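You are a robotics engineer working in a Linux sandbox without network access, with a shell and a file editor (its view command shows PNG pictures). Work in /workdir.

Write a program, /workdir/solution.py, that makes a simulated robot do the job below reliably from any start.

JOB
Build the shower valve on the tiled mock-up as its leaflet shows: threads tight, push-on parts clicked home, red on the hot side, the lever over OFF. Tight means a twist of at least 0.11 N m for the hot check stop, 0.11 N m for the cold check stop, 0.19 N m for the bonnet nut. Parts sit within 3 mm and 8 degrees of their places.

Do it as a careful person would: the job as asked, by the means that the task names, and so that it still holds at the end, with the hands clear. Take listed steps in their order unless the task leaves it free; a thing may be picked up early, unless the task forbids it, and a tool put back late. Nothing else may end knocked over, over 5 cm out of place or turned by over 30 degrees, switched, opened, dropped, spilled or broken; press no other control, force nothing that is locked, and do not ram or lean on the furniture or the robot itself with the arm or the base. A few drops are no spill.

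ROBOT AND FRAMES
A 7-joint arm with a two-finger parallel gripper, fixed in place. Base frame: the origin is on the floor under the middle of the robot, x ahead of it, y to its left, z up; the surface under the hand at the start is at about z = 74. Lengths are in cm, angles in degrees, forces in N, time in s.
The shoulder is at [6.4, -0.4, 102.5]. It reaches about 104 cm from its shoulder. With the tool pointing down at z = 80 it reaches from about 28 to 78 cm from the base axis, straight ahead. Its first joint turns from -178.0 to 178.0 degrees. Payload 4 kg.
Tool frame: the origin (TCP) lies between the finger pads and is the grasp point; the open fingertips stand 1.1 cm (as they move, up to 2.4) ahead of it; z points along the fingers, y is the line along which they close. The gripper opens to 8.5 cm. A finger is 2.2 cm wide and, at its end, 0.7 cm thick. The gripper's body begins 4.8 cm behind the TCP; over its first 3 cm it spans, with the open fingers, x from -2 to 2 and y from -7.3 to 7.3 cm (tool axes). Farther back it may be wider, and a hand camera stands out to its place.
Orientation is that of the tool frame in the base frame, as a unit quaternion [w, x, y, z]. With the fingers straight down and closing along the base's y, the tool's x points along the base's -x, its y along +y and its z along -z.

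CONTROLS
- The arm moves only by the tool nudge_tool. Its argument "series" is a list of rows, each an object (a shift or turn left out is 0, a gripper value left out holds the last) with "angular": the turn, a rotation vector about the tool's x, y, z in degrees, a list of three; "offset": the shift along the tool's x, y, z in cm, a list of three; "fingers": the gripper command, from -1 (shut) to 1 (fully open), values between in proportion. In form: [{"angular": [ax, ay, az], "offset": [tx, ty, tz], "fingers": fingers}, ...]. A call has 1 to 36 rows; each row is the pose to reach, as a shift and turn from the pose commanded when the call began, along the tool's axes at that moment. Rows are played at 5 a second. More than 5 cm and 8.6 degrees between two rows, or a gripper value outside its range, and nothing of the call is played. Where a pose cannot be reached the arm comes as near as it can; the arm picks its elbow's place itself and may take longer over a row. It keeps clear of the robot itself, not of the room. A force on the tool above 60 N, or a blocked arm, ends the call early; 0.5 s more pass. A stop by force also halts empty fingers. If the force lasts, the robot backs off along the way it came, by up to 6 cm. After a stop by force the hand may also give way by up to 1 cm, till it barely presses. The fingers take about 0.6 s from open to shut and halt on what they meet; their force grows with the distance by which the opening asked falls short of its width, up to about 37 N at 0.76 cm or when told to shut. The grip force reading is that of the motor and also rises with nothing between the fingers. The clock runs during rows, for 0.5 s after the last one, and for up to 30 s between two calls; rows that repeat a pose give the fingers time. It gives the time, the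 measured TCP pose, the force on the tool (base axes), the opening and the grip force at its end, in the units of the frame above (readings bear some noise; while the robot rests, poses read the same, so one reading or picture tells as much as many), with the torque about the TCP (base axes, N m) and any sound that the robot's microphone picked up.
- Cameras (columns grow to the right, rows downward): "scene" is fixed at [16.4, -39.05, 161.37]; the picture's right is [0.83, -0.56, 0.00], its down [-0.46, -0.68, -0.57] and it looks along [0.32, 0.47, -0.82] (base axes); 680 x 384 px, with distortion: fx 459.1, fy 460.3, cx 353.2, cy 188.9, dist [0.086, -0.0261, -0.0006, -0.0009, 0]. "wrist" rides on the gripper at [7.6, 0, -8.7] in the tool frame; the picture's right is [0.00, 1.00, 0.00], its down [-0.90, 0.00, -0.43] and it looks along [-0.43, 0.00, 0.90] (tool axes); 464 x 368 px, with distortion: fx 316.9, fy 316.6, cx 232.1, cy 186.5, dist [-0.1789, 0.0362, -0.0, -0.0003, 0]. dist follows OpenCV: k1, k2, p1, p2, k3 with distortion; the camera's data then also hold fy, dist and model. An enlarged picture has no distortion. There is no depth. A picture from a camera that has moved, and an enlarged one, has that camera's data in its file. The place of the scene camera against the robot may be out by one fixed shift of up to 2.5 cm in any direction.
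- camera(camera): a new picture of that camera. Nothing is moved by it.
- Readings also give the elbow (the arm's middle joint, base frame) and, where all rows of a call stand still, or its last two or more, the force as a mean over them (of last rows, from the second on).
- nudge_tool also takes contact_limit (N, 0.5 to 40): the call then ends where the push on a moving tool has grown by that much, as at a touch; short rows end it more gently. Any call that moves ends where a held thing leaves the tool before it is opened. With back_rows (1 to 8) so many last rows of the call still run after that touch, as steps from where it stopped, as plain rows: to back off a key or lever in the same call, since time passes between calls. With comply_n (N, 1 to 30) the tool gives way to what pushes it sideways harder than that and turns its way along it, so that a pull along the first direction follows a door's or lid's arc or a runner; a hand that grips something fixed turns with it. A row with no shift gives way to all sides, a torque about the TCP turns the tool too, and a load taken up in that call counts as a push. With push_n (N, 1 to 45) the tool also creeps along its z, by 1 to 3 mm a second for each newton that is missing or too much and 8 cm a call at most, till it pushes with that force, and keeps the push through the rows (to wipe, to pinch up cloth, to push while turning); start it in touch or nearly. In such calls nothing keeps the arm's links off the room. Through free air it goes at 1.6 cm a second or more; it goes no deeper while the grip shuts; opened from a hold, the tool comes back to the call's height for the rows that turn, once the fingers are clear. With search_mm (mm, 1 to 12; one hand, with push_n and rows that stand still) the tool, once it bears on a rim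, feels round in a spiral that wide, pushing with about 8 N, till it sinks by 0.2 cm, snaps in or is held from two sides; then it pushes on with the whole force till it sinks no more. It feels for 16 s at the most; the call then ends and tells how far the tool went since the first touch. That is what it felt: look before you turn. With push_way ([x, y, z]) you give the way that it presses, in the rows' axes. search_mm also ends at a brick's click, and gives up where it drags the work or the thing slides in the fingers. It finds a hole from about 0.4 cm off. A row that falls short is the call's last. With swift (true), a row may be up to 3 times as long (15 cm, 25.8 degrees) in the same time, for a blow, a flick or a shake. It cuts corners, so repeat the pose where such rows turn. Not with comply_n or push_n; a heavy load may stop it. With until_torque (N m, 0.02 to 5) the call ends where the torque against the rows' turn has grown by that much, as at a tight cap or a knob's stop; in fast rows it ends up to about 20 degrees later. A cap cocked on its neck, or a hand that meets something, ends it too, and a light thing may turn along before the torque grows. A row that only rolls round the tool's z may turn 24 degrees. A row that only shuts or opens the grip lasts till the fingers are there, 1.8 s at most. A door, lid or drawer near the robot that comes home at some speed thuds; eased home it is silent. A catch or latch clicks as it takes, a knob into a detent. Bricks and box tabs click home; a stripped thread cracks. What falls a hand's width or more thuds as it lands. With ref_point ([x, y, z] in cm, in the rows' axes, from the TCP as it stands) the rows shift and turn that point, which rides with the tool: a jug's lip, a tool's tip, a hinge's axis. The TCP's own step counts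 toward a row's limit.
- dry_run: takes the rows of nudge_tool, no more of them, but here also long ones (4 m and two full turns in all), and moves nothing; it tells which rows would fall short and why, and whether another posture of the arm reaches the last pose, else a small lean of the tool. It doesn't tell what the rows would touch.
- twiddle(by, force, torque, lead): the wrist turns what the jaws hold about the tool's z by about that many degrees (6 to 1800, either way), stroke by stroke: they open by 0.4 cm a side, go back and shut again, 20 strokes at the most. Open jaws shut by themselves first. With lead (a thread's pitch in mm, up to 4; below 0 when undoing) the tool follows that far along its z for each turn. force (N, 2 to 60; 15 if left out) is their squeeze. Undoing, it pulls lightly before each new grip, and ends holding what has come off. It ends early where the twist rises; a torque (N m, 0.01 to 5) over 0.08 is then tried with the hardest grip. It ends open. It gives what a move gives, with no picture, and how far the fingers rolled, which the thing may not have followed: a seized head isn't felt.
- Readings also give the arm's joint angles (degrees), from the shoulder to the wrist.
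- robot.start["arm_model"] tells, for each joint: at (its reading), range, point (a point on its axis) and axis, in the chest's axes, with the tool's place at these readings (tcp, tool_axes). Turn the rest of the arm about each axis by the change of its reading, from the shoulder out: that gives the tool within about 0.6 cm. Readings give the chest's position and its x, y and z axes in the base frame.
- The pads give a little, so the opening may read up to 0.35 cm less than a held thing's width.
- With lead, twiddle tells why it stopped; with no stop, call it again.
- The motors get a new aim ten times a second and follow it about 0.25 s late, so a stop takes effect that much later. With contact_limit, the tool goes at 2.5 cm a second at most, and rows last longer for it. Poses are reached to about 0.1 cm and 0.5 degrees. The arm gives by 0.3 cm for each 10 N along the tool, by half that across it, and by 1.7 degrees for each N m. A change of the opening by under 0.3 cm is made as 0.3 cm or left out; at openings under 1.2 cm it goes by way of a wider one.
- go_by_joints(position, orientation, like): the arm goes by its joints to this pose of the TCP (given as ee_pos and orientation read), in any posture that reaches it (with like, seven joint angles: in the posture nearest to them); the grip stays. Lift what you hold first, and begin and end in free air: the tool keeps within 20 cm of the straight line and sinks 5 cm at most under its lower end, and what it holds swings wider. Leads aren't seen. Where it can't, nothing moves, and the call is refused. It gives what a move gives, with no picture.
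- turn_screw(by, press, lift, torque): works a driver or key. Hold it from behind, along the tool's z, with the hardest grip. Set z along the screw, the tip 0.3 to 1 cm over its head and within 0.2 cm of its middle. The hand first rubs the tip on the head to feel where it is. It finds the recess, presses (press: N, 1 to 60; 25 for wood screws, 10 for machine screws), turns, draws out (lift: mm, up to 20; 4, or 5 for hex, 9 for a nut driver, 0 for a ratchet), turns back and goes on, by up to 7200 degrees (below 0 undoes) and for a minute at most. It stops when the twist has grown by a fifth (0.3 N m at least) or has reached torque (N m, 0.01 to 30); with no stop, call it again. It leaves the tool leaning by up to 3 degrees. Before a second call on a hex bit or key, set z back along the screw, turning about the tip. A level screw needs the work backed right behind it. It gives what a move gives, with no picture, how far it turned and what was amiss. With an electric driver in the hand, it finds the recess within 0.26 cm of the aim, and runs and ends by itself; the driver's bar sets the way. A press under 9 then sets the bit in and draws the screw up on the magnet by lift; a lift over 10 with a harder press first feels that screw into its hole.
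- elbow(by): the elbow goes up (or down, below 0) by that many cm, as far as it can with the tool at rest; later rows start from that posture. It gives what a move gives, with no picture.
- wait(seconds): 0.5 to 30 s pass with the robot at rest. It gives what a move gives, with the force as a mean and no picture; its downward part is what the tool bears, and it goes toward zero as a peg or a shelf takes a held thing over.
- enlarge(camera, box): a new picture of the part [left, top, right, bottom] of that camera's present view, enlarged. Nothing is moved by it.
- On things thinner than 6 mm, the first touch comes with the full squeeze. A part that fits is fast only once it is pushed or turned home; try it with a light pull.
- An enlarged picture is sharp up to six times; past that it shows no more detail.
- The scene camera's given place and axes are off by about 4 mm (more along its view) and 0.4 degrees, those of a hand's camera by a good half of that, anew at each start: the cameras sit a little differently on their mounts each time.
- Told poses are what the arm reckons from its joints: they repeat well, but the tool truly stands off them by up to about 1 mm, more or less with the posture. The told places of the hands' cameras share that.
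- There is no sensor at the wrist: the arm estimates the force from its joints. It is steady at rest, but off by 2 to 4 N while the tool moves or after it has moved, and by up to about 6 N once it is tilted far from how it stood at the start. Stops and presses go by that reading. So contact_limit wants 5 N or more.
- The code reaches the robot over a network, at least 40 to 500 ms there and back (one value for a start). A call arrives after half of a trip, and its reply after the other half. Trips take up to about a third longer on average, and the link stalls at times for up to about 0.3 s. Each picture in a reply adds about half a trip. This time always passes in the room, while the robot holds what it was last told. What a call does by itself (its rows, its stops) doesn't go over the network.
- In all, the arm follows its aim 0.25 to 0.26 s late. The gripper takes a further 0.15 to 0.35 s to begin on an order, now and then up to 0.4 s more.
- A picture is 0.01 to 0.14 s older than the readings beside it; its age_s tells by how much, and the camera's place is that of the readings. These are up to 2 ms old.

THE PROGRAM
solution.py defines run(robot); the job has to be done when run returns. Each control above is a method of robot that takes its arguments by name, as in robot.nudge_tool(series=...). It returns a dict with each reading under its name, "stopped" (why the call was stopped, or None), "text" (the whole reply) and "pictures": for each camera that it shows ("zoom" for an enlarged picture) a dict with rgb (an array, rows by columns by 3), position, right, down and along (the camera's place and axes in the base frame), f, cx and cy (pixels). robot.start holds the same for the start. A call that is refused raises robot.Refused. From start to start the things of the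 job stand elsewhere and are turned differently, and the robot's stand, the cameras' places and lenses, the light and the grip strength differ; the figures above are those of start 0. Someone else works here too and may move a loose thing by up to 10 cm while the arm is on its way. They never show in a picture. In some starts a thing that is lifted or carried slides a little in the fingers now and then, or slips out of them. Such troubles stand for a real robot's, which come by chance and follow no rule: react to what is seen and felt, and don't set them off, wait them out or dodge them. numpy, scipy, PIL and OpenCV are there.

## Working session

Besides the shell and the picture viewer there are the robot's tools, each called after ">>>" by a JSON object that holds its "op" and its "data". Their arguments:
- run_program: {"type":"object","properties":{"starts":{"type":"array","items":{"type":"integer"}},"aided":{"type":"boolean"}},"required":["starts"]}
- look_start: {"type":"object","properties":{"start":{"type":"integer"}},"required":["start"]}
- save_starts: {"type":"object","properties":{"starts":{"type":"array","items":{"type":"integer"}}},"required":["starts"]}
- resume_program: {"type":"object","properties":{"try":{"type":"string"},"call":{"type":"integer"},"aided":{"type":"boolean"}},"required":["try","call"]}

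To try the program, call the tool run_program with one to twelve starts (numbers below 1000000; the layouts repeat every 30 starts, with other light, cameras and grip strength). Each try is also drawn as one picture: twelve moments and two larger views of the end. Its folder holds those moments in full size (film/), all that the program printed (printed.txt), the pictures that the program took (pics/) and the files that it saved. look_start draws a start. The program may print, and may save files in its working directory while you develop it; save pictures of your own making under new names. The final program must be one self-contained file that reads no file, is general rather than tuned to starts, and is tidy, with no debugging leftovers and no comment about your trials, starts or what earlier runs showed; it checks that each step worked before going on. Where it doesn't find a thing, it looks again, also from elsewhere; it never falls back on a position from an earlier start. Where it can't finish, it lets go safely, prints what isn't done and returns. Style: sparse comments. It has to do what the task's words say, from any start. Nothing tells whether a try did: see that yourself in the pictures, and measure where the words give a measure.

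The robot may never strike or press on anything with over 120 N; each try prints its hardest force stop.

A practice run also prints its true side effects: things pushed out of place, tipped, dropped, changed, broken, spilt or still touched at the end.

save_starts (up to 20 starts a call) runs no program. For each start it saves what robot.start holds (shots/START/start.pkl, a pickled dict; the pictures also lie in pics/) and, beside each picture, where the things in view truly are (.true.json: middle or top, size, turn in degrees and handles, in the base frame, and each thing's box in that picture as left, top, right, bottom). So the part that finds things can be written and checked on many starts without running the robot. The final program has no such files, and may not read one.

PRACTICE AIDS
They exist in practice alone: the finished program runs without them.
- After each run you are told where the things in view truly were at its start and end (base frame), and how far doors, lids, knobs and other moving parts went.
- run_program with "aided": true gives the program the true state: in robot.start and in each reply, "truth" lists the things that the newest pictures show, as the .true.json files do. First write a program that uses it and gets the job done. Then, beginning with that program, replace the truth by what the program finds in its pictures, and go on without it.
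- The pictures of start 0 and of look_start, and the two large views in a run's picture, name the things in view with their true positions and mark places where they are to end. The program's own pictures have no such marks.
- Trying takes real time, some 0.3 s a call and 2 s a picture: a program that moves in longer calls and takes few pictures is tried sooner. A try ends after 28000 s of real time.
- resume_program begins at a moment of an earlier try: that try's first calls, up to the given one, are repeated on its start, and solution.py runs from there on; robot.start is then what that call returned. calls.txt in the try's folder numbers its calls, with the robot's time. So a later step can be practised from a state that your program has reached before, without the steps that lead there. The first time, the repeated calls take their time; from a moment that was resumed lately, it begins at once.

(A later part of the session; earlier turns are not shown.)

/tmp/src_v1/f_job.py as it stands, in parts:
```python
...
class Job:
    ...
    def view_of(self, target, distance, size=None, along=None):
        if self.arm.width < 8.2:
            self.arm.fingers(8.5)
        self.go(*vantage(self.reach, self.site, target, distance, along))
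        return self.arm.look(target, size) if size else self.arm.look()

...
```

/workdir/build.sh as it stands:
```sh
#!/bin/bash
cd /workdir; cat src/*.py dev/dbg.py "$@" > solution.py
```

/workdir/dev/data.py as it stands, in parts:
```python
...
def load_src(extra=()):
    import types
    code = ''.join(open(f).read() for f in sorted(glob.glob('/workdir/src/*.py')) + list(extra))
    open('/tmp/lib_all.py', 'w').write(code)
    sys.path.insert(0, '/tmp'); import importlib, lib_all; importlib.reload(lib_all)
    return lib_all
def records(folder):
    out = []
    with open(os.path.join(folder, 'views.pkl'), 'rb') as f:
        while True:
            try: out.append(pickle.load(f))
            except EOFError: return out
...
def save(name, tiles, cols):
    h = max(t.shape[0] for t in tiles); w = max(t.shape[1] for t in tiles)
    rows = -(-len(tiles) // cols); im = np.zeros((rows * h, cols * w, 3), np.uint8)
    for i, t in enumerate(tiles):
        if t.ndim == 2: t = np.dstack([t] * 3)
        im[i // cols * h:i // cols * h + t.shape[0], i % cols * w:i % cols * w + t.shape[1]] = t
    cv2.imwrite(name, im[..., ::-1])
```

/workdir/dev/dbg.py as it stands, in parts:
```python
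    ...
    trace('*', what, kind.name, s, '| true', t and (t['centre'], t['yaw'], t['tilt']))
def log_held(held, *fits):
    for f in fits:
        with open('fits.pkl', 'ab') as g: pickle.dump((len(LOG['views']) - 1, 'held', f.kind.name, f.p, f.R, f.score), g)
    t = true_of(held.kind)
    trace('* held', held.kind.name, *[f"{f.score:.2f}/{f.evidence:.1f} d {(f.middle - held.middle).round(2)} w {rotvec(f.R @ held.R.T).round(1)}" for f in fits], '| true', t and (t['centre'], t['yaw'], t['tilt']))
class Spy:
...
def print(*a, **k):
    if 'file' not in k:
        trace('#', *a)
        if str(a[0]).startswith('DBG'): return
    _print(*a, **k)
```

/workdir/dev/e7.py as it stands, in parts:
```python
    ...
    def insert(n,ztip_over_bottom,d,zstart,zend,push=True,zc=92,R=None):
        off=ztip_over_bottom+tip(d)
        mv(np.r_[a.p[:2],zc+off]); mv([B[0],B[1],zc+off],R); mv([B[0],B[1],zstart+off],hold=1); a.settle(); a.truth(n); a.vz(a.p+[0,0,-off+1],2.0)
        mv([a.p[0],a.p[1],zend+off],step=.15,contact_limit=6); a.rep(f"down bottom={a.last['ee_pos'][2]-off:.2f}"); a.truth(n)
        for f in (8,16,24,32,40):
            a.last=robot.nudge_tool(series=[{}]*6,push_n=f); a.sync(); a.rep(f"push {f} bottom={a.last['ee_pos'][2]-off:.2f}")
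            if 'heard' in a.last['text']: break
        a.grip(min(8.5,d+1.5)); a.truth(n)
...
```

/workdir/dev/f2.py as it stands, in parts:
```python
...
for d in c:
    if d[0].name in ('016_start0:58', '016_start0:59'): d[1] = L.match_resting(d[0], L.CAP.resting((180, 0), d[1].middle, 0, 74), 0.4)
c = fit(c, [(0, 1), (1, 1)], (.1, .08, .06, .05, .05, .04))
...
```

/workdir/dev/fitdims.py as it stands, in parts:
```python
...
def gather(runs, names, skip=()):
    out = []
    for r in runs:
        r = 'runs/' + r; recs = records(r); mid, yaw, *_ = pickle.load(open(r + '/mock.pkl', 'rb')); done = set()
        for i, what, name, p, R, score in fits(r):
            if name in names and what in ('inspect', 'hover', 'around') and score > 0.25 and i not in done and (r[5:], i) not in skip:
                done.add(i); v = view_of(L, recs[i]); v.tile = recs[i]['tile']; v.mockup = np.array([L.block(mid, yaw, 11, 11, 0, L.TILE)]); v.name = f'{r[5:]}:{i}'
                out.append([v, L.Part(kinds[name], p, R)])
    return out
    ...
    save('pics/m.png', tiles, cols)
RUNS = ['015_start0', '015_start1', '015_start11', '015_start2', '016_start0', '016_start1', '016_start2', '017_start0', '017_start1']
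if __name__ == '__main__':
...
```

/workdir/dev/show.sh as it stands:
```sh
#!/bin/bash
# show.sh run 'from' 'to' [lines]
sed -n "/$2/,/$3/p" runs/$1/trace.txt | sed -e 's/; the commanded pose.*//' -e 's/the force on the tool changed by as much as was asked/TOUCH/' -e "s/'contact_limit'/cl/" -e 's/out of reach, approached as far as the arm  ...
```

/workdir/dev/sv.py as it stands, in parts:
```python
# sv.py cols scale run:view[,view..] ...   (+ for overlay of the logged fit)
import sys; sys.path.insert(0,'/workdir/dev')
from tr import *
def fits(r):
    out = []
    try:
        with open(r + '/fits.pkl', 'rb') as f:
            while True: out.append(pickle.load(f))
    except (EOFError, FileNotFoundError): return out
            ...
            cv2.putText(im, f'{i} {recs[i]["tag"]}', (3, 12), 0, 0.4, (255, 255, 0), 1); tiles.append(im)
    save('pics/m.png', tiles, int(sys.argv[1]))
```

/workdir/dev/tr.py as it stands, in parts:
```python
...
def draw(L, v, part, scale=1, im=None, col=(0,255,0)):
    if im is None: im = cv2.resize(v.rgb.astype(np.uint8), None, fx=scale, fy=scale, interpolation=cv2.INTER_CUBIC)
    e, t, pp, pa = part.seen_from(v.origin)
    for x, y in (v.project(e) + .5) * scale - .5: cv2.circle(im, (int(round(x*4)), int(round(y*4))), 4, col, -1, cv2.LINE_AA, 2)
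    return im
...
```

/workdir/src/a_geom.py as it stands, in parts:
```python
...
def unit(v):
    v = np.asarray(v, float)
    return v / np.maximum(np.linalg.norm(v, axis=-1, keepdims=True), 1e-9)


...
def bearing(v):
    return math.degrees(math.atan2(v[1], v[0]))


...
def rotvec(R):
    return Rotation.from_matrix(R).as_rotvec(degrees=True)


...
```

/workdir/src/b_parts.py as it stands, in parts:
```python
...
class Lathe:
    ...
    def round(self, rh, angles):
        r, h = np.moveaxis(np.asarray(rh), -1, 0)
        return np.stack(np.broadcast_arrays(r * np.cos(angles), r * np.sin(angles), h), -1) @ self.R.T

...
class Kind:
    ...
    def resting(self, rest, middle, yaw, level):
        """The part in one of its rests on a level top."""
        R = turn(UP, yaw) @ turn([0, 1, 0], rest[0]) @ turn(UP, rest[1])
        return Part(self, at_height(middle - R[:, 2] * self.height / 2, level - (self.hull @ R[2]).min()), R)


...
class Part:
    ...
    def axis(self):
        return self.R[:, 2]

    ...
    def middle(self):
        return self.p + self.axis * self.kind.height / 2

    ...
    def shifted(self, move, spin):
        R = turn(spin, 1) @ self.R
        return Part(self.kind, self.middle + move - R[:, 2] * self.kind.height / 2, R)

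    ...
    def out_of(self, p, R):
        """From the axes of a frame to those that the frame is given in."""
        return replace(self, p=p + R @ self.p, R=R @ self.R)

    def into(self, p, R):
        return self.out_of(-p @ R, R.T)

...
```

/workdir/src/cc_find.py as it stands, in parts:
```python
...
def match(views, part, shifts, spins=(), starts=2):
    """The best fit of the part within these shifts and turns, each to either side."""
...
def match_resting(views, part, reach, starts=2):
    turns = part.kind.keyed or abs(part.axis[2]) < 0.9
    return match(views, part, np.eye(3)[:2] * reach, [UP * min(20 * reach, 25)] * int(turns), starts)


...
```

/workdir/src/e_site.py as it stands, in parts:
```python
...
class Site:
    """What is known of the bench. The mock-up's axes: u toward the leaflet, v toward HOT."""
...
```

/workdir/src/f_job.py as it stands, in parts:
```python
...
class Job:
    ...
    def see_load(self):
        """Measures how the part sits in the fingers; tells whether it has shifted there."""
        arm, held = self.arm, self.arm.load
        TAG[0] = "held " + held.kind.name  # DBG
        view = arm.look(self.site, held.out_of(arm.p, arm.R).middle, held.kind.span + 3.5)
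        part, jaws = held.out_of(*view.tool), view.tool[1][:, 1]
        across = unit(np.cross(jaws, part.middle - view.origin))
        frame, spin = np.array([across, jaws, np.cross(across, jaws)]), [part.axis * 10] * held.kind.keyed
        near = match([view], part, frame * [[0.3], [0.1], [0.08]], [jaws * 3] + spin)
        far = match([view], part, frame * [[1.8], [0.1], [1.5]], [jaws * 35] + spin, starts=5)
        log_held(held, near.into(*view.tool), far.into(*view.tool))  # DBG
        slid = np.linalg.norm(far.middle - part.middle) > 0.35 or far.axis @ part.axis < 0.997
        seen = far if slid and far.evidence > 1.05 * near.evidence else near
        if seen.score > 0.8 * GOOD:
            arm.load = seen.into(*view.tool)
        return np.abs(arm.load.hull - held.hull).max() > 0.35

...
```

```bash
cd /workdir && cat > dev/off.py <<'E'
import sys; sys.path.insert(0,'/workdir/dev')
from sv import *
np.set_printoptions(precision=2, suppress=True, linewidth=200)
L = load_src(); kinds = {k.name: k for k in L.STEPS + [L.VALVE]}
def load(r):
    r = 'runs/' + r; recs = records(r); mid, yaw, shift, error = pickle.load(open(r + '/mock.pkl', 'rb'))[:4]; views = []
    for rec in recs:
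        v = view_of(L, rec); v.site = L.Site(mid, yaw); v.site.tile = rec['tile']; v.tag = rec['tag'] or ''
        for key in ('built', 'loose'):
            for n, (p, R) in (rec.get(key) or {}).items(): getattr(v.site, key)[kinds[n]] = L.Part(kinds[n], p, R)
        views.append(v)
    return views, [(i, what, L.Part(kinds[n], p, R, s)) for i, what, n, p, R, s in fits(r)]
RUNS = ['015_start0', '015_start1', '015_start11', '015_start2', '016_start0', '016_start1', '016_start2', '017_start0', '017_start1']
def sheet(items, cols=4, sc=.8):
    tiles = []
    for v, part, text in items:
        s = sc * 464 / v.rgb.shape[1]; im = draw(L, v, part, s) if part else cv2.resize(v.rgb.astype(np.uint8), None, fx=s, fy=s); cv2.putText(im, text, (3, 12), 0, 0.4, (255, 255, 0), 1); tiles.append(im)
    save('pics/m.png', tiles, cols)
E
cat > dev/g1.py <<'E'
from off import *
import time
for r in RUNS[:7]:
    views, F = load(r)
    for i, what, part in F:
        if what == 'inspect' and part.score > .3:
            hov = [j for j, w, p in F if w == 'hover' and j == i + 1]
            if not hov: continue
            k = part.kind; t = time.time(); out = []
            for vs in ([views[i]], [views[i], views[i + 1]]):
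                hyp = [k.resting(rest, part.middle, L.bearing(part.R[:, 0]) * k.keyed, 74) for rest in k.rests if rest[0] % 180 == 0]
                if abs(part.axis[2]) < .5: hyp += [part, part.shifted(0, L.UP * 180)]
                f = [L.match_resting(vs, h, .6, 1) for h in hyp]
                out.append(' '.join(f'{x.score:.2f}/{x.evidence:5.1f}' for x in f))
            print(r[:3], r[9:], i, k.name[:9], '|', ' | '.join(out), f'{time.time() - t:.1f}s')
E
cd dev && cd .. && python3 dev/g1.py
```

```text
015 0 15 hot check | 0.80/ 12.5 0.11/ -2.3 | 0.74/ 22.2 0.11/ -4.8 0.6s
015 0 19 cold chec | 0.81/ 12.5 0.12/ -2.2 | 0.78/ 23.6 0.11/ -5.0 0.6s
015 0 23 mixer car | 0.05/ -9.3 0.86/ 34.3 -0.01/-12.5 | 0.02/-19.2 0.81/ 64.3 -0.01/-22.9 1.1s
015 0 27 bonnet nu | 0.88/ 23.2 0.36/  7.9 | 0.83/ 45.9 0.32/ 11.8 0.6s
015 0 31 scald lim | 0.86/ 13.7 | 0.65/ 18.5 0.4s
015 1 15 hot check | 0.76/ 11.8 0.11/ -2.4 | 0.77/ 23.5 0.11/ -5.0 0.6s
015 1 19 cold chec | 0.79/ 12.4 0.11/ -2.3 | 0.78/ 24.0 0.11/ -4.9 0.6s
015 1 23 mixer car | 0.07/ -8.3 0.83/ 32.8 0.00/-12.1 | 0.04/-19.0 0.77/ 60.0 0.01/-23.2 1.2s
015 1 27 bonnet nu | 0.83/ 21.3 0.32/  5.8 | 0.82/ 44.5 0.31/ 10.0 0.5s
015 1 30 bonnet nu | 0.84/ 21.7 0.32/  6.0 | 0.81/ 43.9 0.31/ 10.7 0.6s
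015 1 33 bonnet nu | 0.88/ 23.6 0.36/  7.9 | 0.82/ 45.4 0.32/ 11.3 0.6s
015 1 37 scald lim | 0.87/ 14.0 | 0.74/ 21.7 0.4s
015 1 41 scald lim | 0.42/  4.2 0.82/ 11.7 0.82/ 11.7 | 0.26/  1.5 0.69/ 19.3 0.69/ 19.3 0.9s
015 11 15 hot check | 0.84/ 13.2 0.12/ -2.2 | 0.84/ 27.2 0.12/ -4.3 0.6s
015 11 19 cold chec | 0.83/ 13.2 0.12/ -2.2 | 0.83/ 26.1 0.11/ -4.6 0.6s
015 11 23 mixer car | 0.09/ -6.9 0.80/ 31.9 0.06/ -9.2 | 0.05/-16.3 0.77/ 52.5 0.03/-20.3 1.3s
015 11 28 bonnet nu | 0.94/ 25.3 0.39/  9.8 | 0.91/ 52.4 0.35/ 14.8 0.6s
015 11 32 scald lim | 0.90/ 14.4 | 0.87/ 28.2 0.4s
015 11 36 scald lim | 0.44/  4.7 0.90/ 13.4 0.90/ 13.4 | 0.29/  2.7 0.80/ 23.6 0.80/ 23.6 0.9s
015 2 15 hot check | 0.80/ 12.2 0.11/ -2.2 | 0.40/  7.6 0.06/ -6.9 0.7s
015 2 19 hot check | 0.80/ 12.5 0.11/ -2.3 | 0.77/ 23.6 0.10/ -5.3 0.6s
015 2 23 cold chec | 0.82/ 13.1 0.12/ -2.2 | 0.78/ 23.7 0.10/ -5.1 0.6s
015 2 27 mixer car | 0.06/ -8.7 0.81/ 32.2 0.02/-10.7 | 0.07/-15.8 0.82/ 65.1 0.01/-23.5 1.2s
016 0 15 hot check | 0.81/ 12.6 0.12/ -2.2 | 0.76/ 22.7 0.11/ -4.9 1.2s
016 0 19 cold chec | 0.82/ 12.6 0.11/ -2.3 | 0.80/ 24.5 0.11/ -4.9 1.2s
016 0 23 mixer car | 0.08/ -7.8 0.87/ 34.9 0.01/-12.0 | 0.02/-19.2 0.81/ 64.0 -0.01/-21.5 1.5s
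016 0 27 bonnet nu | 0.91/ 24.3 0.39/  9.5 | 0.85/ 47.1 0.34/ 13.4 0.6s
016 0 31 scald lim | 0.88/ 14.2 | 0.84/ 26.9 0.4s
016 0 35 chrome sl | 0.80/ 34.4 0.48/ 17.3 | 0.74/ 58.6 0.42/ 23.1 0.9s
016 0 39 chrome sl | 0.16/ -3.2 0.11/ -6.1 0.70/ 24.9 0.26/  2.0 | 0.07/-15.6 0.10/-12.8 0.68/ 48.2 0.28/  6.1 2.0s
016 0 43 trim plat | 0.55/ 54.0 | 0.51/ 89.9 0.6s
016 0 47 handle sp | 0.44/  3.7 0.25/  0.5 0.81/  9.0 0.58/  7.1 | 0.35/  4.3 0.25/  1.2 0.83/ 18.9 0.60/ 14.8 1.1s
016 0 51 lever | 0.55/ 20.7 0.30/  4.1 | 0.58/ 45.3 0.25/  3.1 1.0s
016 0 55 index cap | 0.81/ 10.0 0.41/  4.6 | 0.77/ 18.5 0.30/  3.8 0.7s
016 0 58 index cap | 0.73/  8.6 0.65/ 10.3 | 0.48/  8.7 0.68/ 22.0 0.8s
016 1 15 hot check | 0.75/ 11.4 0.11/ -2.4 | 0.74/ 22.1 0.10/ -5.4 0.5s
016 1 19 cold chec | 0.79/ 12.3 0.11/ -2.3 | 0.79/ 24.2 0.10/ -5.1 0.5s
016 1 23 mixer car | 0.05/ -9.2 0.82/ 32.3 0.01/-12.0 | 0.04/-19.2 0.80/ 62.7 0.01/-23.5 1.0s
016 2 15 hot check | 0.82/ 12.6 0.12/ -2.2 | 0.82/ 25.3 0.11/ -4.7 1.1s
016 2 19 cold chec | 0.82/ 12.9 0.12/ -2.2 | 0.81/ 24.6 0.10/ -5.1 1.0s
016 2 23 mixer car | 0.07/ -8.0 0.85/ 34.4 0.03/-10.1 | 0.07/-16.3 0.83/ 67.2 0.02/-22.2 2.5s
016 2 27 bonnet nu | 0.92/ 24.5 0.38/  9.1 | 0.88/ 49.5 0.32/ 11.7 0.8s
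016 2 34 bonnet nu | 0.93/ 24.8 0.40/ 10.5 | 0.87/ 49.1 0.35/ 15.4 0.6s
```

```bash
cd /workdir && cat > dev/g2.py <<'E'
from off import *
import time
for r in RUNS[:7]:
    views, F = load(r)
    for i, view in enumerate(views):
        if view.tag.startswith('held') and not views[i-1].tag.startswith('held'):
            n, p, R = view.rec['held']; held = L.Part(kinds[n], p, R); t = time.time()
            part, jaws = held.out_of(*view.tool), view.tool[1][:, 1]
            across = L.unit(np.cross(jaws, part.middle - view.origin))
            frame, spin = np.array([across, jaws, np.cross(across, jaws)]), [part.axis * 10] * held.kind.keyed
            near = L.match([view], part, frame * [[0.3], [0.1], [0.08]], [jaws * 3] + spin)
            far = L.match([view], part, frame * [[1.8], [0.1], [1.5]], [jaws * 35] + spin, starts=5)
            print(r[:3], r[9:], i, n[:9], *[f"{f.score:.2f}/{f.evidence:4.1f} d {frame @ (f.middle - part.middle)} w {L.rotvec(f.R @ part.R.T) @ jaws:.1f}" for f in (near, far)], f'{time.time() - t:.1f}s')
E
python3 dev/g2.py
```

```text
015 0 17 hot check 0.68/ 8.4 d [-0.02  0.02  0.06] w 1.0 0.69/ 8.5 d [-0.02  0.02  0.1 ] w 0.6 1.3s
015 0 21 cold chec 0.74/10.1 d [-0.06  0.02  0.01] w 0.3 0.76/10.5 d [-0.05  0.02  0.11] w 0.5 1.1s
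015 0 25 mixer car 0.76/27.4 d [0.03 0.03 0.02] w 0.3 0.75/28.2 d [0.11 0.04 0.32] w 3.4 1.0s
015 0 29 bonnet nu 0.80/22.9 d [-0.02  0.03 -0.05] w -0.3 0.80/22.7 d [-0.02  0.03 -0.01] w -0.6 0.7s
015 0 33 scald lim 0.78/10.7 d [0.07 0.02 0.03] w 0.4 0.78/10.8 d [0.07 0.02 0.01] w 0.4 0.7s
015 1 17 hot check 0.64/ 8.0 d [-0.02  0.02  0.06] w 1.0 0.66/ 8.3 d [-0.02  0.02  0.16] w 0.6 0.5s
015 1 21 cold chec 0.73/ 9.8 d [0.04 0.03 0.04] w 0.5 0.75/10.1 d [0.04 0.02 0.12] w 1.1 0.6s
015 1 25 mixer car 0.73/25.0 d [-0.13  0.04  0.06] w 0.7 0.69/23.6 d [-0.08  0.01  0.35] w -0.5 1.5s
015 1 35 bonnet nu 0.79/22.3 d [-0.02  0.02 -0.06] w -0.1 0.79/22.2 d [-0.02  0.03 -0.12] w -0.2 1.1s
015 1 39 scald lim 0.58/ 5.7 d [-0.02  0.02  0.01] w 0.1 0.57/ 5.7 d [-0.03  0.02  0.11] w -0.1 1.0s
015 1 43 scald lim 0.72/ 8.7 d [-0.04  0.03  0.  ] w 0.2 0.72/ 8.8 d [-0.03  0.03  0.13] w 0.4 1.0s
015 11 17 hot check 0.75/10.7 d [-0.01  0.02  0.01] w 0.3 0.76/10.9 d [0.   0.01 0.13] w 0.5 0.6s
015 11 21 cold chec 0.78/10.8 d [-0.03  0.02  0.06] w 0.6 0.79/10.9 d [-0.03  0.02  0.12] w 0.2 0.5s
015 11 25 mixer car 0.23/ 0.3 d [-0.1  -0.01 -0.04] w -0.1 0.26/ 1.2 d [-0.1   0.02 -0.46] w 2.1 1.1s
015 11 30 bonnet nu 0.82/23.9 d [-0.04  0.02  0.06] w -0.2 0.83/24.1 d [-0.04  0.02  0.08] w -0.3 1.1s
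015 11 34 scald lim 0.86/12.7 d [ 0.03  0.02 -0.04] w -0.5 0.89/12.5 d [0.03 0.01 0.07] w 0.1 0.9s
015 11 38 scald lim 0.87/11.5 d [-0.03  0.02  0.  ] w 0.3 0.87/11.6 d [-0.03  0.02  0.05] w 0.5 1.0s
015 2 21 hot check 0.76/10.3 d [-0.01 -0.01  0.06] w 0.9 0.77/10.6 d [-0.01 -0.01  0.15] w 0.4 1.1s
015 2 25 cold chec 0.67/ 8.2 d [-0.04 -0.01  0.01] w 0.4 0.71/ 8.3 d [-0.04 -0.01  0.17] w 0.5 1.0s
015 2 29 mixer car 0.77/27.2 d [ 0.09 -0.01 -0.02] w -0.2 0.78/27.0 d [ 0.09 -0.01 -0.1 ] w 0.3 1.5s
016 0 17 hot check 0.64/ 7.8 d [0.01 0.02 0.07] w 1.0 0.69/ 8.2 d [0.01 0.02 0.18] w 0.6 1.1s
016 0 21 cold chec 0.74/10.1 d [-0.11  0.03  0.01] w 0.3 0.76/ 9.7 d [-0.11  0.03  0.1 ] w 0.6 0.9s
016 0 25 mixer car 0.73/26.1 d [0.01 0.03 0.01] w -0.9 0.76/28.0 d [0.03 0.02 0.41] w 4.2 0.9s
016 0 29 bonnet nu 0.80/22.7 d [-0.01  0.03 -0.05] w -0.1 0.80/22.7 d [-0.01  0.02 -0.03] w -0.3 1.0s
016 0 33 scald lim 0.78/11.3 d [-0.01  0.02  0.01] w 0.2 0.78/11.3 d [-0.01  0.02  0.05] w 0.3 1.0s
016 0 37 chrome sl 0.51/14.9 d [0.22 0.02 0.03] w -0.4 0.51/14.8 d [0.27 0.04 0.16] w 1.2 0.8s
016 0 41 chrome sl 0.77/29.4 d [-0.    0.02 -0.02] w 0.0 0.77/28.8 d [-0.    0.02 -0.06] w -0.1 1.0s
016 0 45 trim plat 0.50/35.9 d [-0.    0.03 -0.01] w 0.8 0.54/41.9 d [ 0.    0.02 -0.02] w 0.5 1.6s
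016 0 49 handle sp 0.85/ 7.7 d [-0.04  0.02  0.05] w 0.4 0.86/ 7.9 d [-0.04  0.02  0.07] w -0.1 0.5s
016 0 53 lever 0.70/25.6 d [-0.01  0.03 -0.02] w 0.0 0.70/25.6 d [-0.01  0.03 -0.05] w 0.2 1.2s
016 0 60 index cap 0.60/ 6.1 d [0.04 0.01 0.04] w 2.3 0.69/ 7.8 d [0.05 0.02 0.54] w 0.9 1.1s
016 1 17 hot check 0.65/ 8.3 d [-0.04  0.01  0.06] w 0.9 0.66/ 8.4 d [-0.04  0.01  0.13] w 0.5 0.5s
016 1 21 cold chec 0.70/ 9.1 d [-0.04  0.02  0.06] w 1.0 0.70/ 9.2 d [-0.04  0.01  0.13] w 0.6 0.5s
016 1 25 mixer car 0.71/24.2 d [ 0.02  0.03 -0.  ] w -0.6 0.70/23.6 d [ 0.02  0.03 -0.05] w -0.4 0.7s
016 2 17 hot check 0.75/10.1 d [-0.06  0.    0.07] w 1.0 0.77/10.0 d [-0.06  0.    0.16] w 0.6 0.5s
016 2 21 cold chec 0.70/ 8.9 d [ 0.05 -0.01  0.04] w 1.4 0.74/ 9.5 d [ 0.04 -0.01  0.17] w 0.6 0.5s
016 2 25 mixer car 0.79/27.5 d [0.08 0.01 0.01] w 0.2 0.79/28.0 d [0.08 0.   0.05] w -0.1 0.7s
016 2 29 bonnet nu 0.80/22.9 d [-0.05 -0.    0.04] w -0.3 0.80/22.6 d [-0.05 -0.    0.01] w -0.5 0.5s
016 2 36 bonnet nu 0.78/22.2 d [ 0.01 -0.    0.06] w -0.4 0.79/22.2 d [0.01 0.   0.09] w -0.6 0.5s
```

```bash
cd /workdir && python3 dev/sv.py 4 0.8 015_start11:25,26,27 016_start1:24,25,26,27 016_start0:53; grep "^[#*]" runs/016_start1/trace.txt | tail -12 | cut -c1-200;  grep "^[#*]" runs/015_start11/trace.txt | sed -n '/== mixer/,/== bonnet/p' | cut -c1-200; dev/show.sh 016_start1 '== mixer' 'xxx' 50
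```

```text
* sight mixer cartridge 0.13 at [54.83  6.65 81.55] tip 90 yaw -78 | true ([61.3, -4.2, 83.3], 115.0, 67)
* sight mixer cartridge 0.07 at [56.72  6.85 81.55] tip 90 yaw -113 | true ([61.3, -4.2, 83.3], 115.0, 67)
* sight mixer cartridge 0.15 at [72.79 15.93 75.75] tip 90 yaw -107 | true ([61.3, -4.2, 83.3], 115.0, 67)
* sight mixer cartridge 0.12 at [46.31 30.46 80.25] tip 0 yaw 0 | true ([61.3, -4.2, 83.3], 115.0, 67)
* sight mixer cartridge 0.14 at [ 35.28 -11.44  78.25] tip 0 yaw 0 | true ([61.3, -4.2, 83.3], 115.0, 67)
* sight mixer cartridge 0.18 at [86.6  65.99 75.75] tip 90 yaw 93 | true ([61.3, -4.2, 83.3], 115.0, 67)
* sight mixer cartridge 0.17 at [85.24 59.21 75.75] tip 90 yaw 116 | true ([61.3, -4.2, 83.3], 115.0, 67)
* sight mixer cartridge 0.04 at [ 83.15 -68.97  78.25] tip 0 yaw 0 | true ([61.3, -4.2, 83.3], 115.0, 67)
* sight mixer cartridge 0.03 at [112.06 -33.82  78.25] tip 0 yaw 0 | true ([61.3, -4.2, 83.3], 115.0, 67)
* sight mixer cartridge 0.20 at [ 75.78 -20.84  78.25] tip 0 yaw 0 | true ([61.3, -4.2, 83.3], 115.0, 67)
* sight mixer cartridge 0.14 at [ 74.62 -17.81  75.75] tip 90 yaw 128 | true ([61.3, -4.2, 83.3], 115.0, 67)
# Stopped: the mixer cartridge was not found
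# DBG == mixer cartridge 397.0
* inspect mixer cartridge 0.72 at [74.89 -3.46 75.75] tip 90 yaw 75 others [(0.28, 0, 60), (0.09, 0, 150), (0.07, 0, -120)] | true ([74.9, -3.4, 75.7], 75.0, 90)
* hover mixer cartridge 0.68 at [74.87 -3.55 75.75] tip 90 yaw 75 | true ([74.9, -3.4, 75.7], 75.0, 90)
* held mixer cartridge 0.19 d [-0.07  0.02 -0.08] w [-0.  -0.8 -0. ] 0.26 d [ 0.26  0.03 -0.35] w [0.  3.7 0. ] | true ([59.9, -7.2, 86.6], -106.0, 0)
* held mixer cartridge 0.29 d [-0.01 -0.01  0.01] w [-0. -0.  0.] 0.29 d [-0.02 -0.01  0.03] w [-0.  -0.1  0. ] | true ([60.0, -6.9, 86.3], -106.0, 4)
# DBG short 0.15 
# DBG touch 0.13
# DBG push 15 -0.58 
# DBG push 25 -1.61 heard: snap
# DBG foot -1.61
# DBG == bonnet nut 463.3
# DBG == mixer cartridge 350.5
  354.4 nudge 15  [58.8,-36.89,81.04] [40.3,62.1,0.0] F [-0.6,2.0,1.8] w 8.51 j [-83,89,-69,60,11,61,95] 
  357.5 elbow 0 {'by': 30} [58.81,-36.88,81.05] [40.1,61.9,-0.0] F [0.1,1.7,0.7] w 8.51 j [-66,72,-15,61,-49,71,126] ['OOR: row 1']
  view 23 inspect mixer cartridge
* inspect mixer cartridge 0.72 at [ 64.76 -31.93  75.75] tip 90 yaw -125 others [(0.3,0,60),(0.06,1,0),(0.04,1,0)] | true ([64.7,-31.9,75.7],-125.0,90)
  367.4 nudge 22  [64.21,-32.28,80.99] [255.3,-13.6,-0.3] F [-0.9,0.3,0.0] w 8.51 j [-21,72,55,40,-62,92,-52] 
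  368.8 nudge 4  [64.93,-31.62,81.01] [235.6,-23.9,-0.5] F [0.0,-1.4,1.4] w 8.51 j [-22,70,52,50,-70,89,-62] 
  371.1 elbow 0 {'by': 30} [64.93,-31.7,81.03] [235.2,-24.0,-0.1] F [-0.6,0.2,1.3] w 8.51 j [-36,63,9,49,-34,73,-73] ['OOR: row 1']
  372.4 nudge 1  [64.94,-31.69,81.04] [235.2,-24.0,-0.1] F [-0.5,0.2,1.3] w 5.04 j [-36,63,9,49,-34,73,-73] 
  view 24 hover mixer cartridge
* hover mixer cartridge 0.75 at [ 64.77 -31.86  75.75] tip 90 yaw -125 | true ([64.7,-31.9,75.7],-125.0,90)
  373.9 nudge 2  [64.93,-31.54,81.03] [235.7,-24.0,-0.1] F [-0.8,-0.4,1.3] w 5.04 j [-36,64,9,49,-34,74,-73] 
  374.9 nudge 2  [64.94,-31.69,81.06] [235.2,-24.0,-0.1] F [-0.7,3.0,0.8] w 5.04 j [-36,63,9,49,-34,73,-73] 
  375.9 nudge 2  [65.01,-31.52,81.03] [235.2,-24.0,-0.1] F [0.2,2.3,0.8] w 5.04 j [-36,63,9,49,-34,73,-73] 
  378.3 nudge 9 {cl: 7} [64.96,-31.52,76.61] [235.2,-24.0,-0.2] F [0.6,-0.9,2.2] w 5.04 j [-36,67,9,50,-34,69,-71] 
  379.2 nudge 2  [64.97,-31.54,76.66] [235.2,-24.0,-0.1] F [0.6,-0.9,2.2] w 5.04 j [-36,67,9,50,-34,69,-71] 
  380.2 nudge 2  [64.89,-31.61,76.8] [235.1,-24.1,0.3] F [0.3,0.6,0.6] w 5.04 j [-36,66,8,51,-34,69,-70] 
  381.2 nudge 2  [65.0,-31.53,76.67] [235.7,-24.0,-0.1] F [-0.4,-0.9,0.3] w 5.04 j [-36,67,9,50,-34,70,-71] 
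  383.2 nudge 1  [65.0,-31.54,76.7] [235.7,-24.0,-0.1] F [-0.5,-0.8,0.3] w 3.48 j [-36,67,9,50,-34,70,-71] 
  384.6 nudge 4  [64.98,-31.58,79.25] [235.7,-23.9,-0.2] F [-0.2,1.0,-0.7] w 3.48 j [-36,65,9,49,-34,72,-72] 
  389.8 nudge 22  [62.43,-9.72,85.97] [22.1,42.2,0.3] F [-0.4,-0.6,0.0] w 3.48 j [-56,48,-47,112,24,2,27] 
  392.2 nudge 9  [59.68,-2.94,86.12] [75.4,65.8,-0.0] F [-0.7,0.4,-0.5] w 3.48 j [-66,94,-87,81,29,61,80] 
  396.1 elbow 0 {'by': 30} [59.65,-2.92,86.13] [75.3,65.8,0.0] F [-0.3,1.1,-0.3] w 3.48 j [-40,61,-12,83,-53,74,140] ['OOR: row 1']
  view 25 held mixer cartridge
* held mixer cartridge 0.69 d [-0.03  0.02  0.05] w [ 0.  -0.5  0. ] 0.74 d [-0.39  0.03  0.72] w [-0.  21.1 -0. ] | true ([59.9,-2.0,86.6],-105.0,1)
  402.9 nudge 25  [59.36,-0.83,87.28] [-59.9,44.7,0.1] F [-0.7,-1.2,0.0] w 3.48 j [66,71,84,104,-46,40,-38] 
  407.6 elbow 0 {'by': 30} [59.34,-0.85,87.32] [-60.1,44.7,0.0] F [-0.3,-1.0,1.2] w 3.48 j [29,40,10,103,58,47,-127] ['OOR: row 1']
  view 26 held mixer cartridge
* held mixer cartridge 0.50 d [-0.08 -0.    0.14] w [0.  1.2 0. ] 0.54 d [-0.07 -0.    0.19] w [0.  7.1 0. ] | true ([59.9,-1.8,87.4],120.0,22)
  409.5 nudge 2  [59.4,-0.85,87.51] [-60.0,43.9,0.0] F [-0.1,-1.7,0.2] w 3.48 j [28,40,9,103,57,47,-126] 
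  412.1 nudge 9 {cl: 7} [59.3,-0.94,85.29] [-59.9,44.0,0.0] F [0.9,0.1,2.5] w 3.48 j [29,42,10,104,58,44,-129] ["stopped in row 9: TOUCH
# DBG short 0.11 
  413.1 nudge 1  [59.3,-0.88,85.29] [-60.0,43.9,0.0] F [-0.4,-0.2,1.8] w 4.45 j [29,42,10,104,58,44,-129] 
  414.9 nudge 6  [59.35,-0.93,91.65] [-60.0,43.9,0.1] F [-0.1,-0.9,-1.1] w 4.45 j [28,36,9,101,54,50,-120] 
  416.9 nudge 7  [60.05,-1.95,91.6] [-59.9,-0.4,-0.2] F [-1.8,-0.2,0.6] w 4.45 j [-11,39,-15,77,10,66,-65] 
  418.3 nudge 1  [60.05,-1.94,91.59] [-59.9,-0.4,-0.2] F [-1.8,-0.2,0.6] w 0.0 j [-11,39,-15,77,10,66,-65] 
  419.3 nudge 2  [60.05,-1.94,91.59] [-59.9,-0.4,-0.2] F [-1.8,-0.2,0.6] w 0.0 j [-11,39,-15,77,10,66,-65] 
  420.3 nudge 2  [59.91,-2.0,91.6] [-59.9,-0.0,0.3] F [-0.5,-1.0,0.7] w 0.0 j [-11,38,-15,78,10,65,-65] 
  421.3 nudge 2  [60.02,-2.02,91.59] [-59.9,-0.1,0.1] F [-0.7,-1.3,1.2] w 0.0 j [-11,38,-15,77,10,65,-65] 
  424.1 nudge 11 {cl: 7} [60.02,-1.94,88.35] [-59.9,-0.1,0.1] F [0.8,-0.8,2.2] w 0.0 j [-11,41,-16,80,12,61,-66] 
  425.3 nudge 3  [59.95,-1.95,91.63] [-59.9,-0.0,0.3] F [0.1,-0.4,-2.2] w 0.0 j [-11,38,-16,78,11,65,-66] 
# mixer cartridge: it is not on its seat
  426.7 nudge 4  [59.99,-1.98,96.63] [-59.9,-0.0,0.3] F [0.5,-0.1,-0.7] w 0.0 j [-11,36,-16,72,9,73,-65] 
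  428.3 nudge 1  [59.99,-1.96,96.62] [-59.9,-0.1,0.2] F [0.5,-0.1,-0.5] w 8.51 j [-11,36,-16,72,10,73,-65] 
  430.9 nudge 10  [56.95,-2.0,104.86] [0.0,25.4,-0.5] F [-0.7,-1.1,0.1] w 8.51 j [-29,14,-33,98,12,45,-8] 
  431.7 elbow 0 {'by': 30} [56.95,-1.98,104.88] [0.0,25.4,-0.5] F [-0.6,-1.1,0.2] w 8.51 j [-29,14,-33,98,12,45,-8] ['OOR: row 1']
  view 27 search mixer cartridge
* sight mixer cartridge 0.51 at [61.09 -3.99 81.55] tip 90 yaw -59 | true ([61.3,-4.2,83.3],115.0,67)
  438.0 nudge 11  [62.45,-6.2,90.43] [-59.6,-10.3,-0.2] F [-1.6,0.7,1.0] w 8.51 j [-18,48,-17,62,5,77,-55] 
  view 28 inspect mixer cartridge
```

View /workdir/pics/m.png

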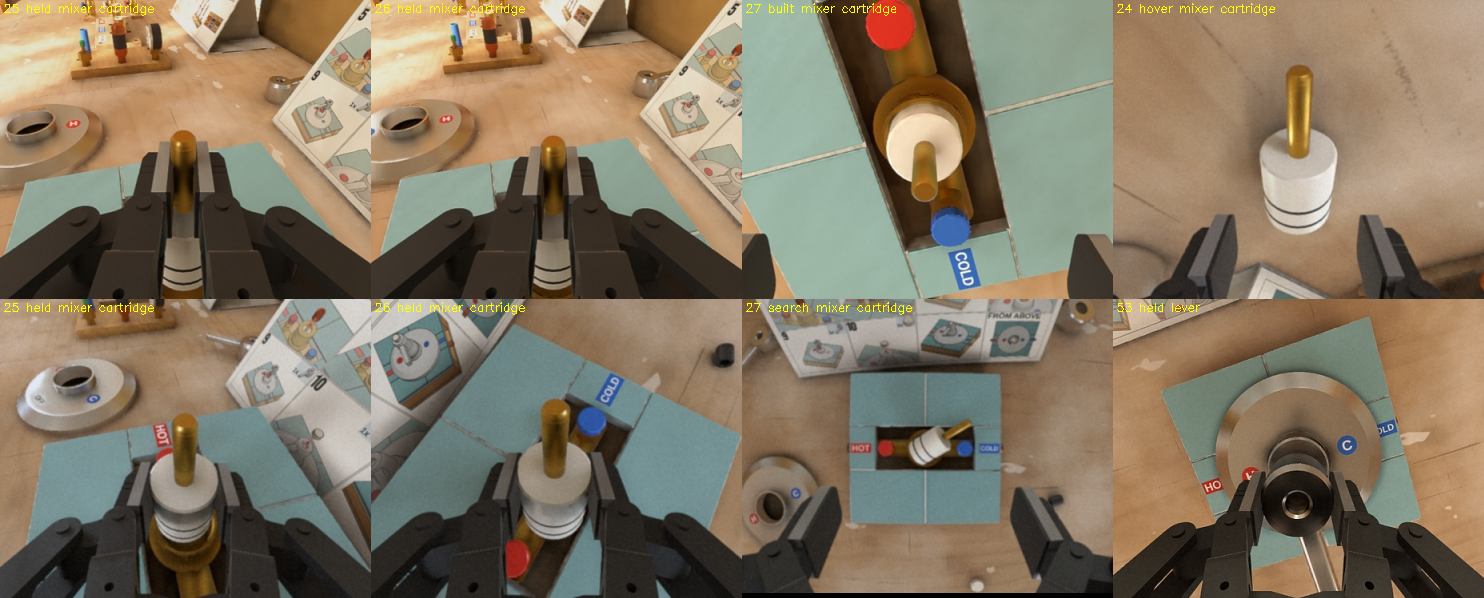

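```bash
cd /workdir && python3 - <<'E'
s = open('src/f_job.py').read()
s = s.replace("seen = far if slid and far.evidence > 1.05 * near.evidence else near", "seen = far if slid and far.evidence > 1.15 * near.evidence + 0.5 else near")
s = s.replace("log_held(held, near.into(*view.tool), far.into(*view.tool))  # DBG", "log_held(held, view, near.into(*view.tool), far.into(*view.tool))  # DBG")
open('src/f_job.py', 'w').write(s)
s = open('dev/dbg.py').read()
s = s.replace("def log_held(held, *fits):", "def log_held(held, view, *fits):")
s = s.replace('''for f in fits], '| true', t and''', '''for f in fits], 'at', fits[0].out_of(*view.tool).middle.round(2), '| true', t and''')
open('dev/dbg.py', 'w').write(s)
E
./build.sh
```

```text
(no output)
```

>>> {"op": "run_program", "data": {"starts": [0,1,2,3], "aided": true}}

```text
start 0: the program ran to its end; ended at 1435 s after 703 calls; force stops 0; side effects: none; picture: runs/019_start0/film.png
truly, at the start (base frame, cm): scald limit ring middle [65.2, -5.6, 74.8], turned 154.0 degrees; chrome sleeve middle [36.8, -20.5, 76.5], turned 81.0 degrees; shower trim plate middle [42.2, 24.6, 75.6], turned 90.0 degrees; hot check stop middle [35.2, -13.2, 75.0], turned 112.0 degrees; cold check stop middle [44.5, 4.1, 75.0], turned -56.0 degrees; mixer cartridge middle [64.1, -17.9, 75.7], turned -116.0 degrees; bonnet nut middle [56.7, -8.6, 75.3], turned 31.0 degrees; handle spline middle [59.8, -26.3, 74.9], turned 137.0 degrees; shower lever middle [71.3, 30.3, 75.8], turned 8.0 degrees; index cap middle [78.6, -19.4, 74.7], turned 144.0 degrees; air fill nipple middle [52.0, 54.2, 77.4], turned -90.0 degrees; hammer arrestor middle [59.0, 54.2, 78.9], turned -90.0 degrees; blue riser pipe middle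 [52.0, 60.8, 77.6], turned -90.0 degrees; test gauge middle [66.0, 54.2, 78.6], turned -90.0 degrees; red riser pipe middle [59.0, 60.8, 77.6], turned -90.0 degrees
truly, at the end (base frame, cm): chrome sleeve middle [60.0, 8.0, 82.1], turned 157.0 degrees; shower trim plate middle [60.1, 8.0, 81.4], turned -96.0 degrees; shower lever middle [56.8, 8.0, 86.6], turned -91.0 degrees; index cap middle [61.0, -15.0, 74.7], turned 143.0 degrees
Stopped: the index cap would not go in. Not done: index cap.

start 1: the program ran to its end; ended at 1445 s after 717 calls; force stops 0; side effects: none; picture: runs/019_start1/film.png
truly, at the start (base frame, cm): scald limit ring middle [50.9, -40.6, 74.8], turned 62.0 degrees; chrome sleeve middle [83.9, -28.4, 76.5], turned -55.0 degrees; shower trim plate middle [49.9, 23.8, 75.6], turned -60.0 degrees; hot check stop middle [58.2, -22.0, 75.0], turned -113.0 degrees; cold check stop middle [42.8, -39.7, 75.0], turned 79.0 degrees; mixer cartridge middle [64.7, -31.9, 75.7], turned -125.0 degrees; bonnet nut middle [62.2, -44.2, 75.3], turned 40.0 degrees; handle spline middle [51.0, -24.6, 74.9], turned 107.0 degrees; shower lever middle [76.9, 28.9, 75.8], turned -133.0 degrees; index cap middle [36.2, -11.1, 74.7], turned 112.0 degrees; shower valve leaflet middle [83.4, -0.2, 87.3], turned -86.0 degrees
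truly, at the end (base frame, cm): chrome sleeve middle [60.0, -1.9, 82.1], turned -144.0 degrees; shower trim plate middle [60.0, -1.8, 81.4], turned -90.0 degrees; shower lever middle [56.7, -1.9, 86.6], turned -91.0 degrees; index cap middle [55.0, -28.0, 74.7], turned 165.0 degrees
bonnet nut: the part slipped out of the fingers
index cap: the part slipped out of the fingers
Stopped: the index cap would not go in. Not done: index cap.

start 2: the program ran to its end; ended at 1095 s after 423 calls; force stops 0; side effects: none; picture: runs/019_start2/film.png
truly, at the start (base frame, cm): scald limit ring middle [73.9, -13.9, 74.8], turned -155.0 degrees; chrome sleeve middle [69.7, -23.6, 76.5], turned 113.0 degrees; shower trim plate middle [51.1, 21.9, 75.6], turned -173.0 degrees; hot check stop middle [44.8, -20.9, 75.0], turned 120.0 degrees; cold check stop middle [68.3, -11.1, 75.0], turned 155.0 degrees; mixer cartridge middle [57.8, -21.1, 75.7], turned 157.0 degrees; bonnet nut middle [47.3, 2.1, 75.3], turned -106.0 degrees; handle spline middle [53.4, -10.3, 74.9], turned -148.0 degrees; shower lever middle [82.8, 32.8, 75.8], turned -155.0 degrees; index cap middle [79.1, -36.2, 74.7], turned 137.0 degrees
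truly, at the end (base frame, cm): chrome sleeve middle [65.1, 3.0, 82.1], turned 179.0 degrees; shower trim plate middle [65.1, 2.9, 81.4], turned -95.0 degrees; mixer cartridge middle [65.0, 3.0, 82.3], turned -113.0 degrees; handle spline middle [53.4, -10.3, 74.9], turned -148.0 degrees; shower lever middle [82.8, 32.8, 75.8], turned -155.0 degrees; index cap middle [79.1, -36.2, 74.7], turned 137.0 degrees
trim plate: it is turned by 5 degrees
handle spline: the hand cannot take it where it lies
handle spline: the hand cannot take it where it lies
handle spline: the hand cannot take it where it lies
handle spline: the hand cannot take it where it lies
handle spline: the hand cannot take it where it lies
handle spline: the hand cannot take it where it lies
handle spline: the hand cannot take it where it lies
handle spline: the hand cannot take it where it lies
handle spline: the hand cannot take it where it lies
handle spline: the hand cannot take it where it lies
handle spline: the hand cannot take it where it lies
handle spline: the hand cannot take it where it lies
handle spline: the hand cannot take it where it lies
handle spline: the hand cannot take it where it lies
Stopped: the handle spline would not go in. Not done: handle spline, lever, index cap.

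start 3: the program ran to its end; ended at 251 s after 105 calls; force stops 0; side effects: none; picture: runs/019_start3/film.png
truly, at the start (base frame, cm): scald limit ring middle [26.7, -35.9, 74.8], turned 121.0 degrees; chrome sleeve middle [8.5, -57.2, 76.5], turned 59.0 degrees; shower trim plate middle [49.5, -20.7, 75.6], turned -39.0 degrees; hot check stop middle [23.2, -67.5, 75.0], turned 13.0 degrees; cold check stop middle [35.1, -64.2, 75.0], turned 131.0 degrees; mixer cartridge middle [30.8, -79.9, 75.7], turned -171.0 degrees; bonnet nut middle [21.1, -60.4, 75.3], turned -91.0 degrees; shower lever middle [64.0, -33.7, 75.8], turned 119.0 degrees; index cap middle [27.5, -40.9, 74.7], turned -145.0 degrees; hammer arrestor middle [76.5, -14.0, 78.9], turned -135.0 degrees; air fill nipple middle [71.6, -9.1, 77.4], turned -135.0 degrees; test gauge middle [81.5, -19.0, 78.6], turned -135.0 degrees; blue riser pipe middle [76.2, -4.4, 77.6], turned -135.0 degrees
truly, at the end (base frame, cm): scald limit ring middle [26.7, -35.9, 74.8], turned 121.0 degrees; chrome sleeve middle [8.5, -57.2, 76.5], turned 59.0 degrees; shower trim plate middle [49.5, -20.7, 75.6], turned -39.0 degrees; hot check stop middle [23.2, -67.5, 75.0], turned 13.0 degrees; cold check stop middle [35.1, -64.2, 75.0], turned 131.0 degrees; mixer cartridge middle [30.8, -79.9, 75.7], turned -171.0 degrees; bonnet nut middle [21.1, -60.4, 75.3], turned -91.0 degrees; shower lever middle [64.0, -33.7, 75.8], turned 119.0 degrees; index cap middle [27.5, -40.9, 74.7], turned -145.0 degrees
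hot check stop: the hand cannot take it where it lies
hot check stop: the hand cannot take it where it lies
hot check stop: the hand cannot take it where it lies
hot check stop: the hand cannot take it where it lies
hot check stop: the hand cannot take it where it lies
hot check stop: the hand cannot take it where it lies
hot check stop: the hand cannot take it where it lies
hot check stop: the hand cannot take it where it lies
hot check stop: the hand cannot take it where it lies
hot check stop: the hand cannot take it where it lies
hot check stop: the hand cannot take it where it lies
hot check stop: the hand cannot take it where it lies
hot check stop: the hand cannot take it where it lies
hot check stop: the hand cannot take it where it lies
Stopped: the hot check stop would not go in. Not done: hot check stop, cold check stop, mixer cartridge, bonnet nut, scald limit ring, chrome sleeve, trim plate, handle spline, lever, index cap.
```

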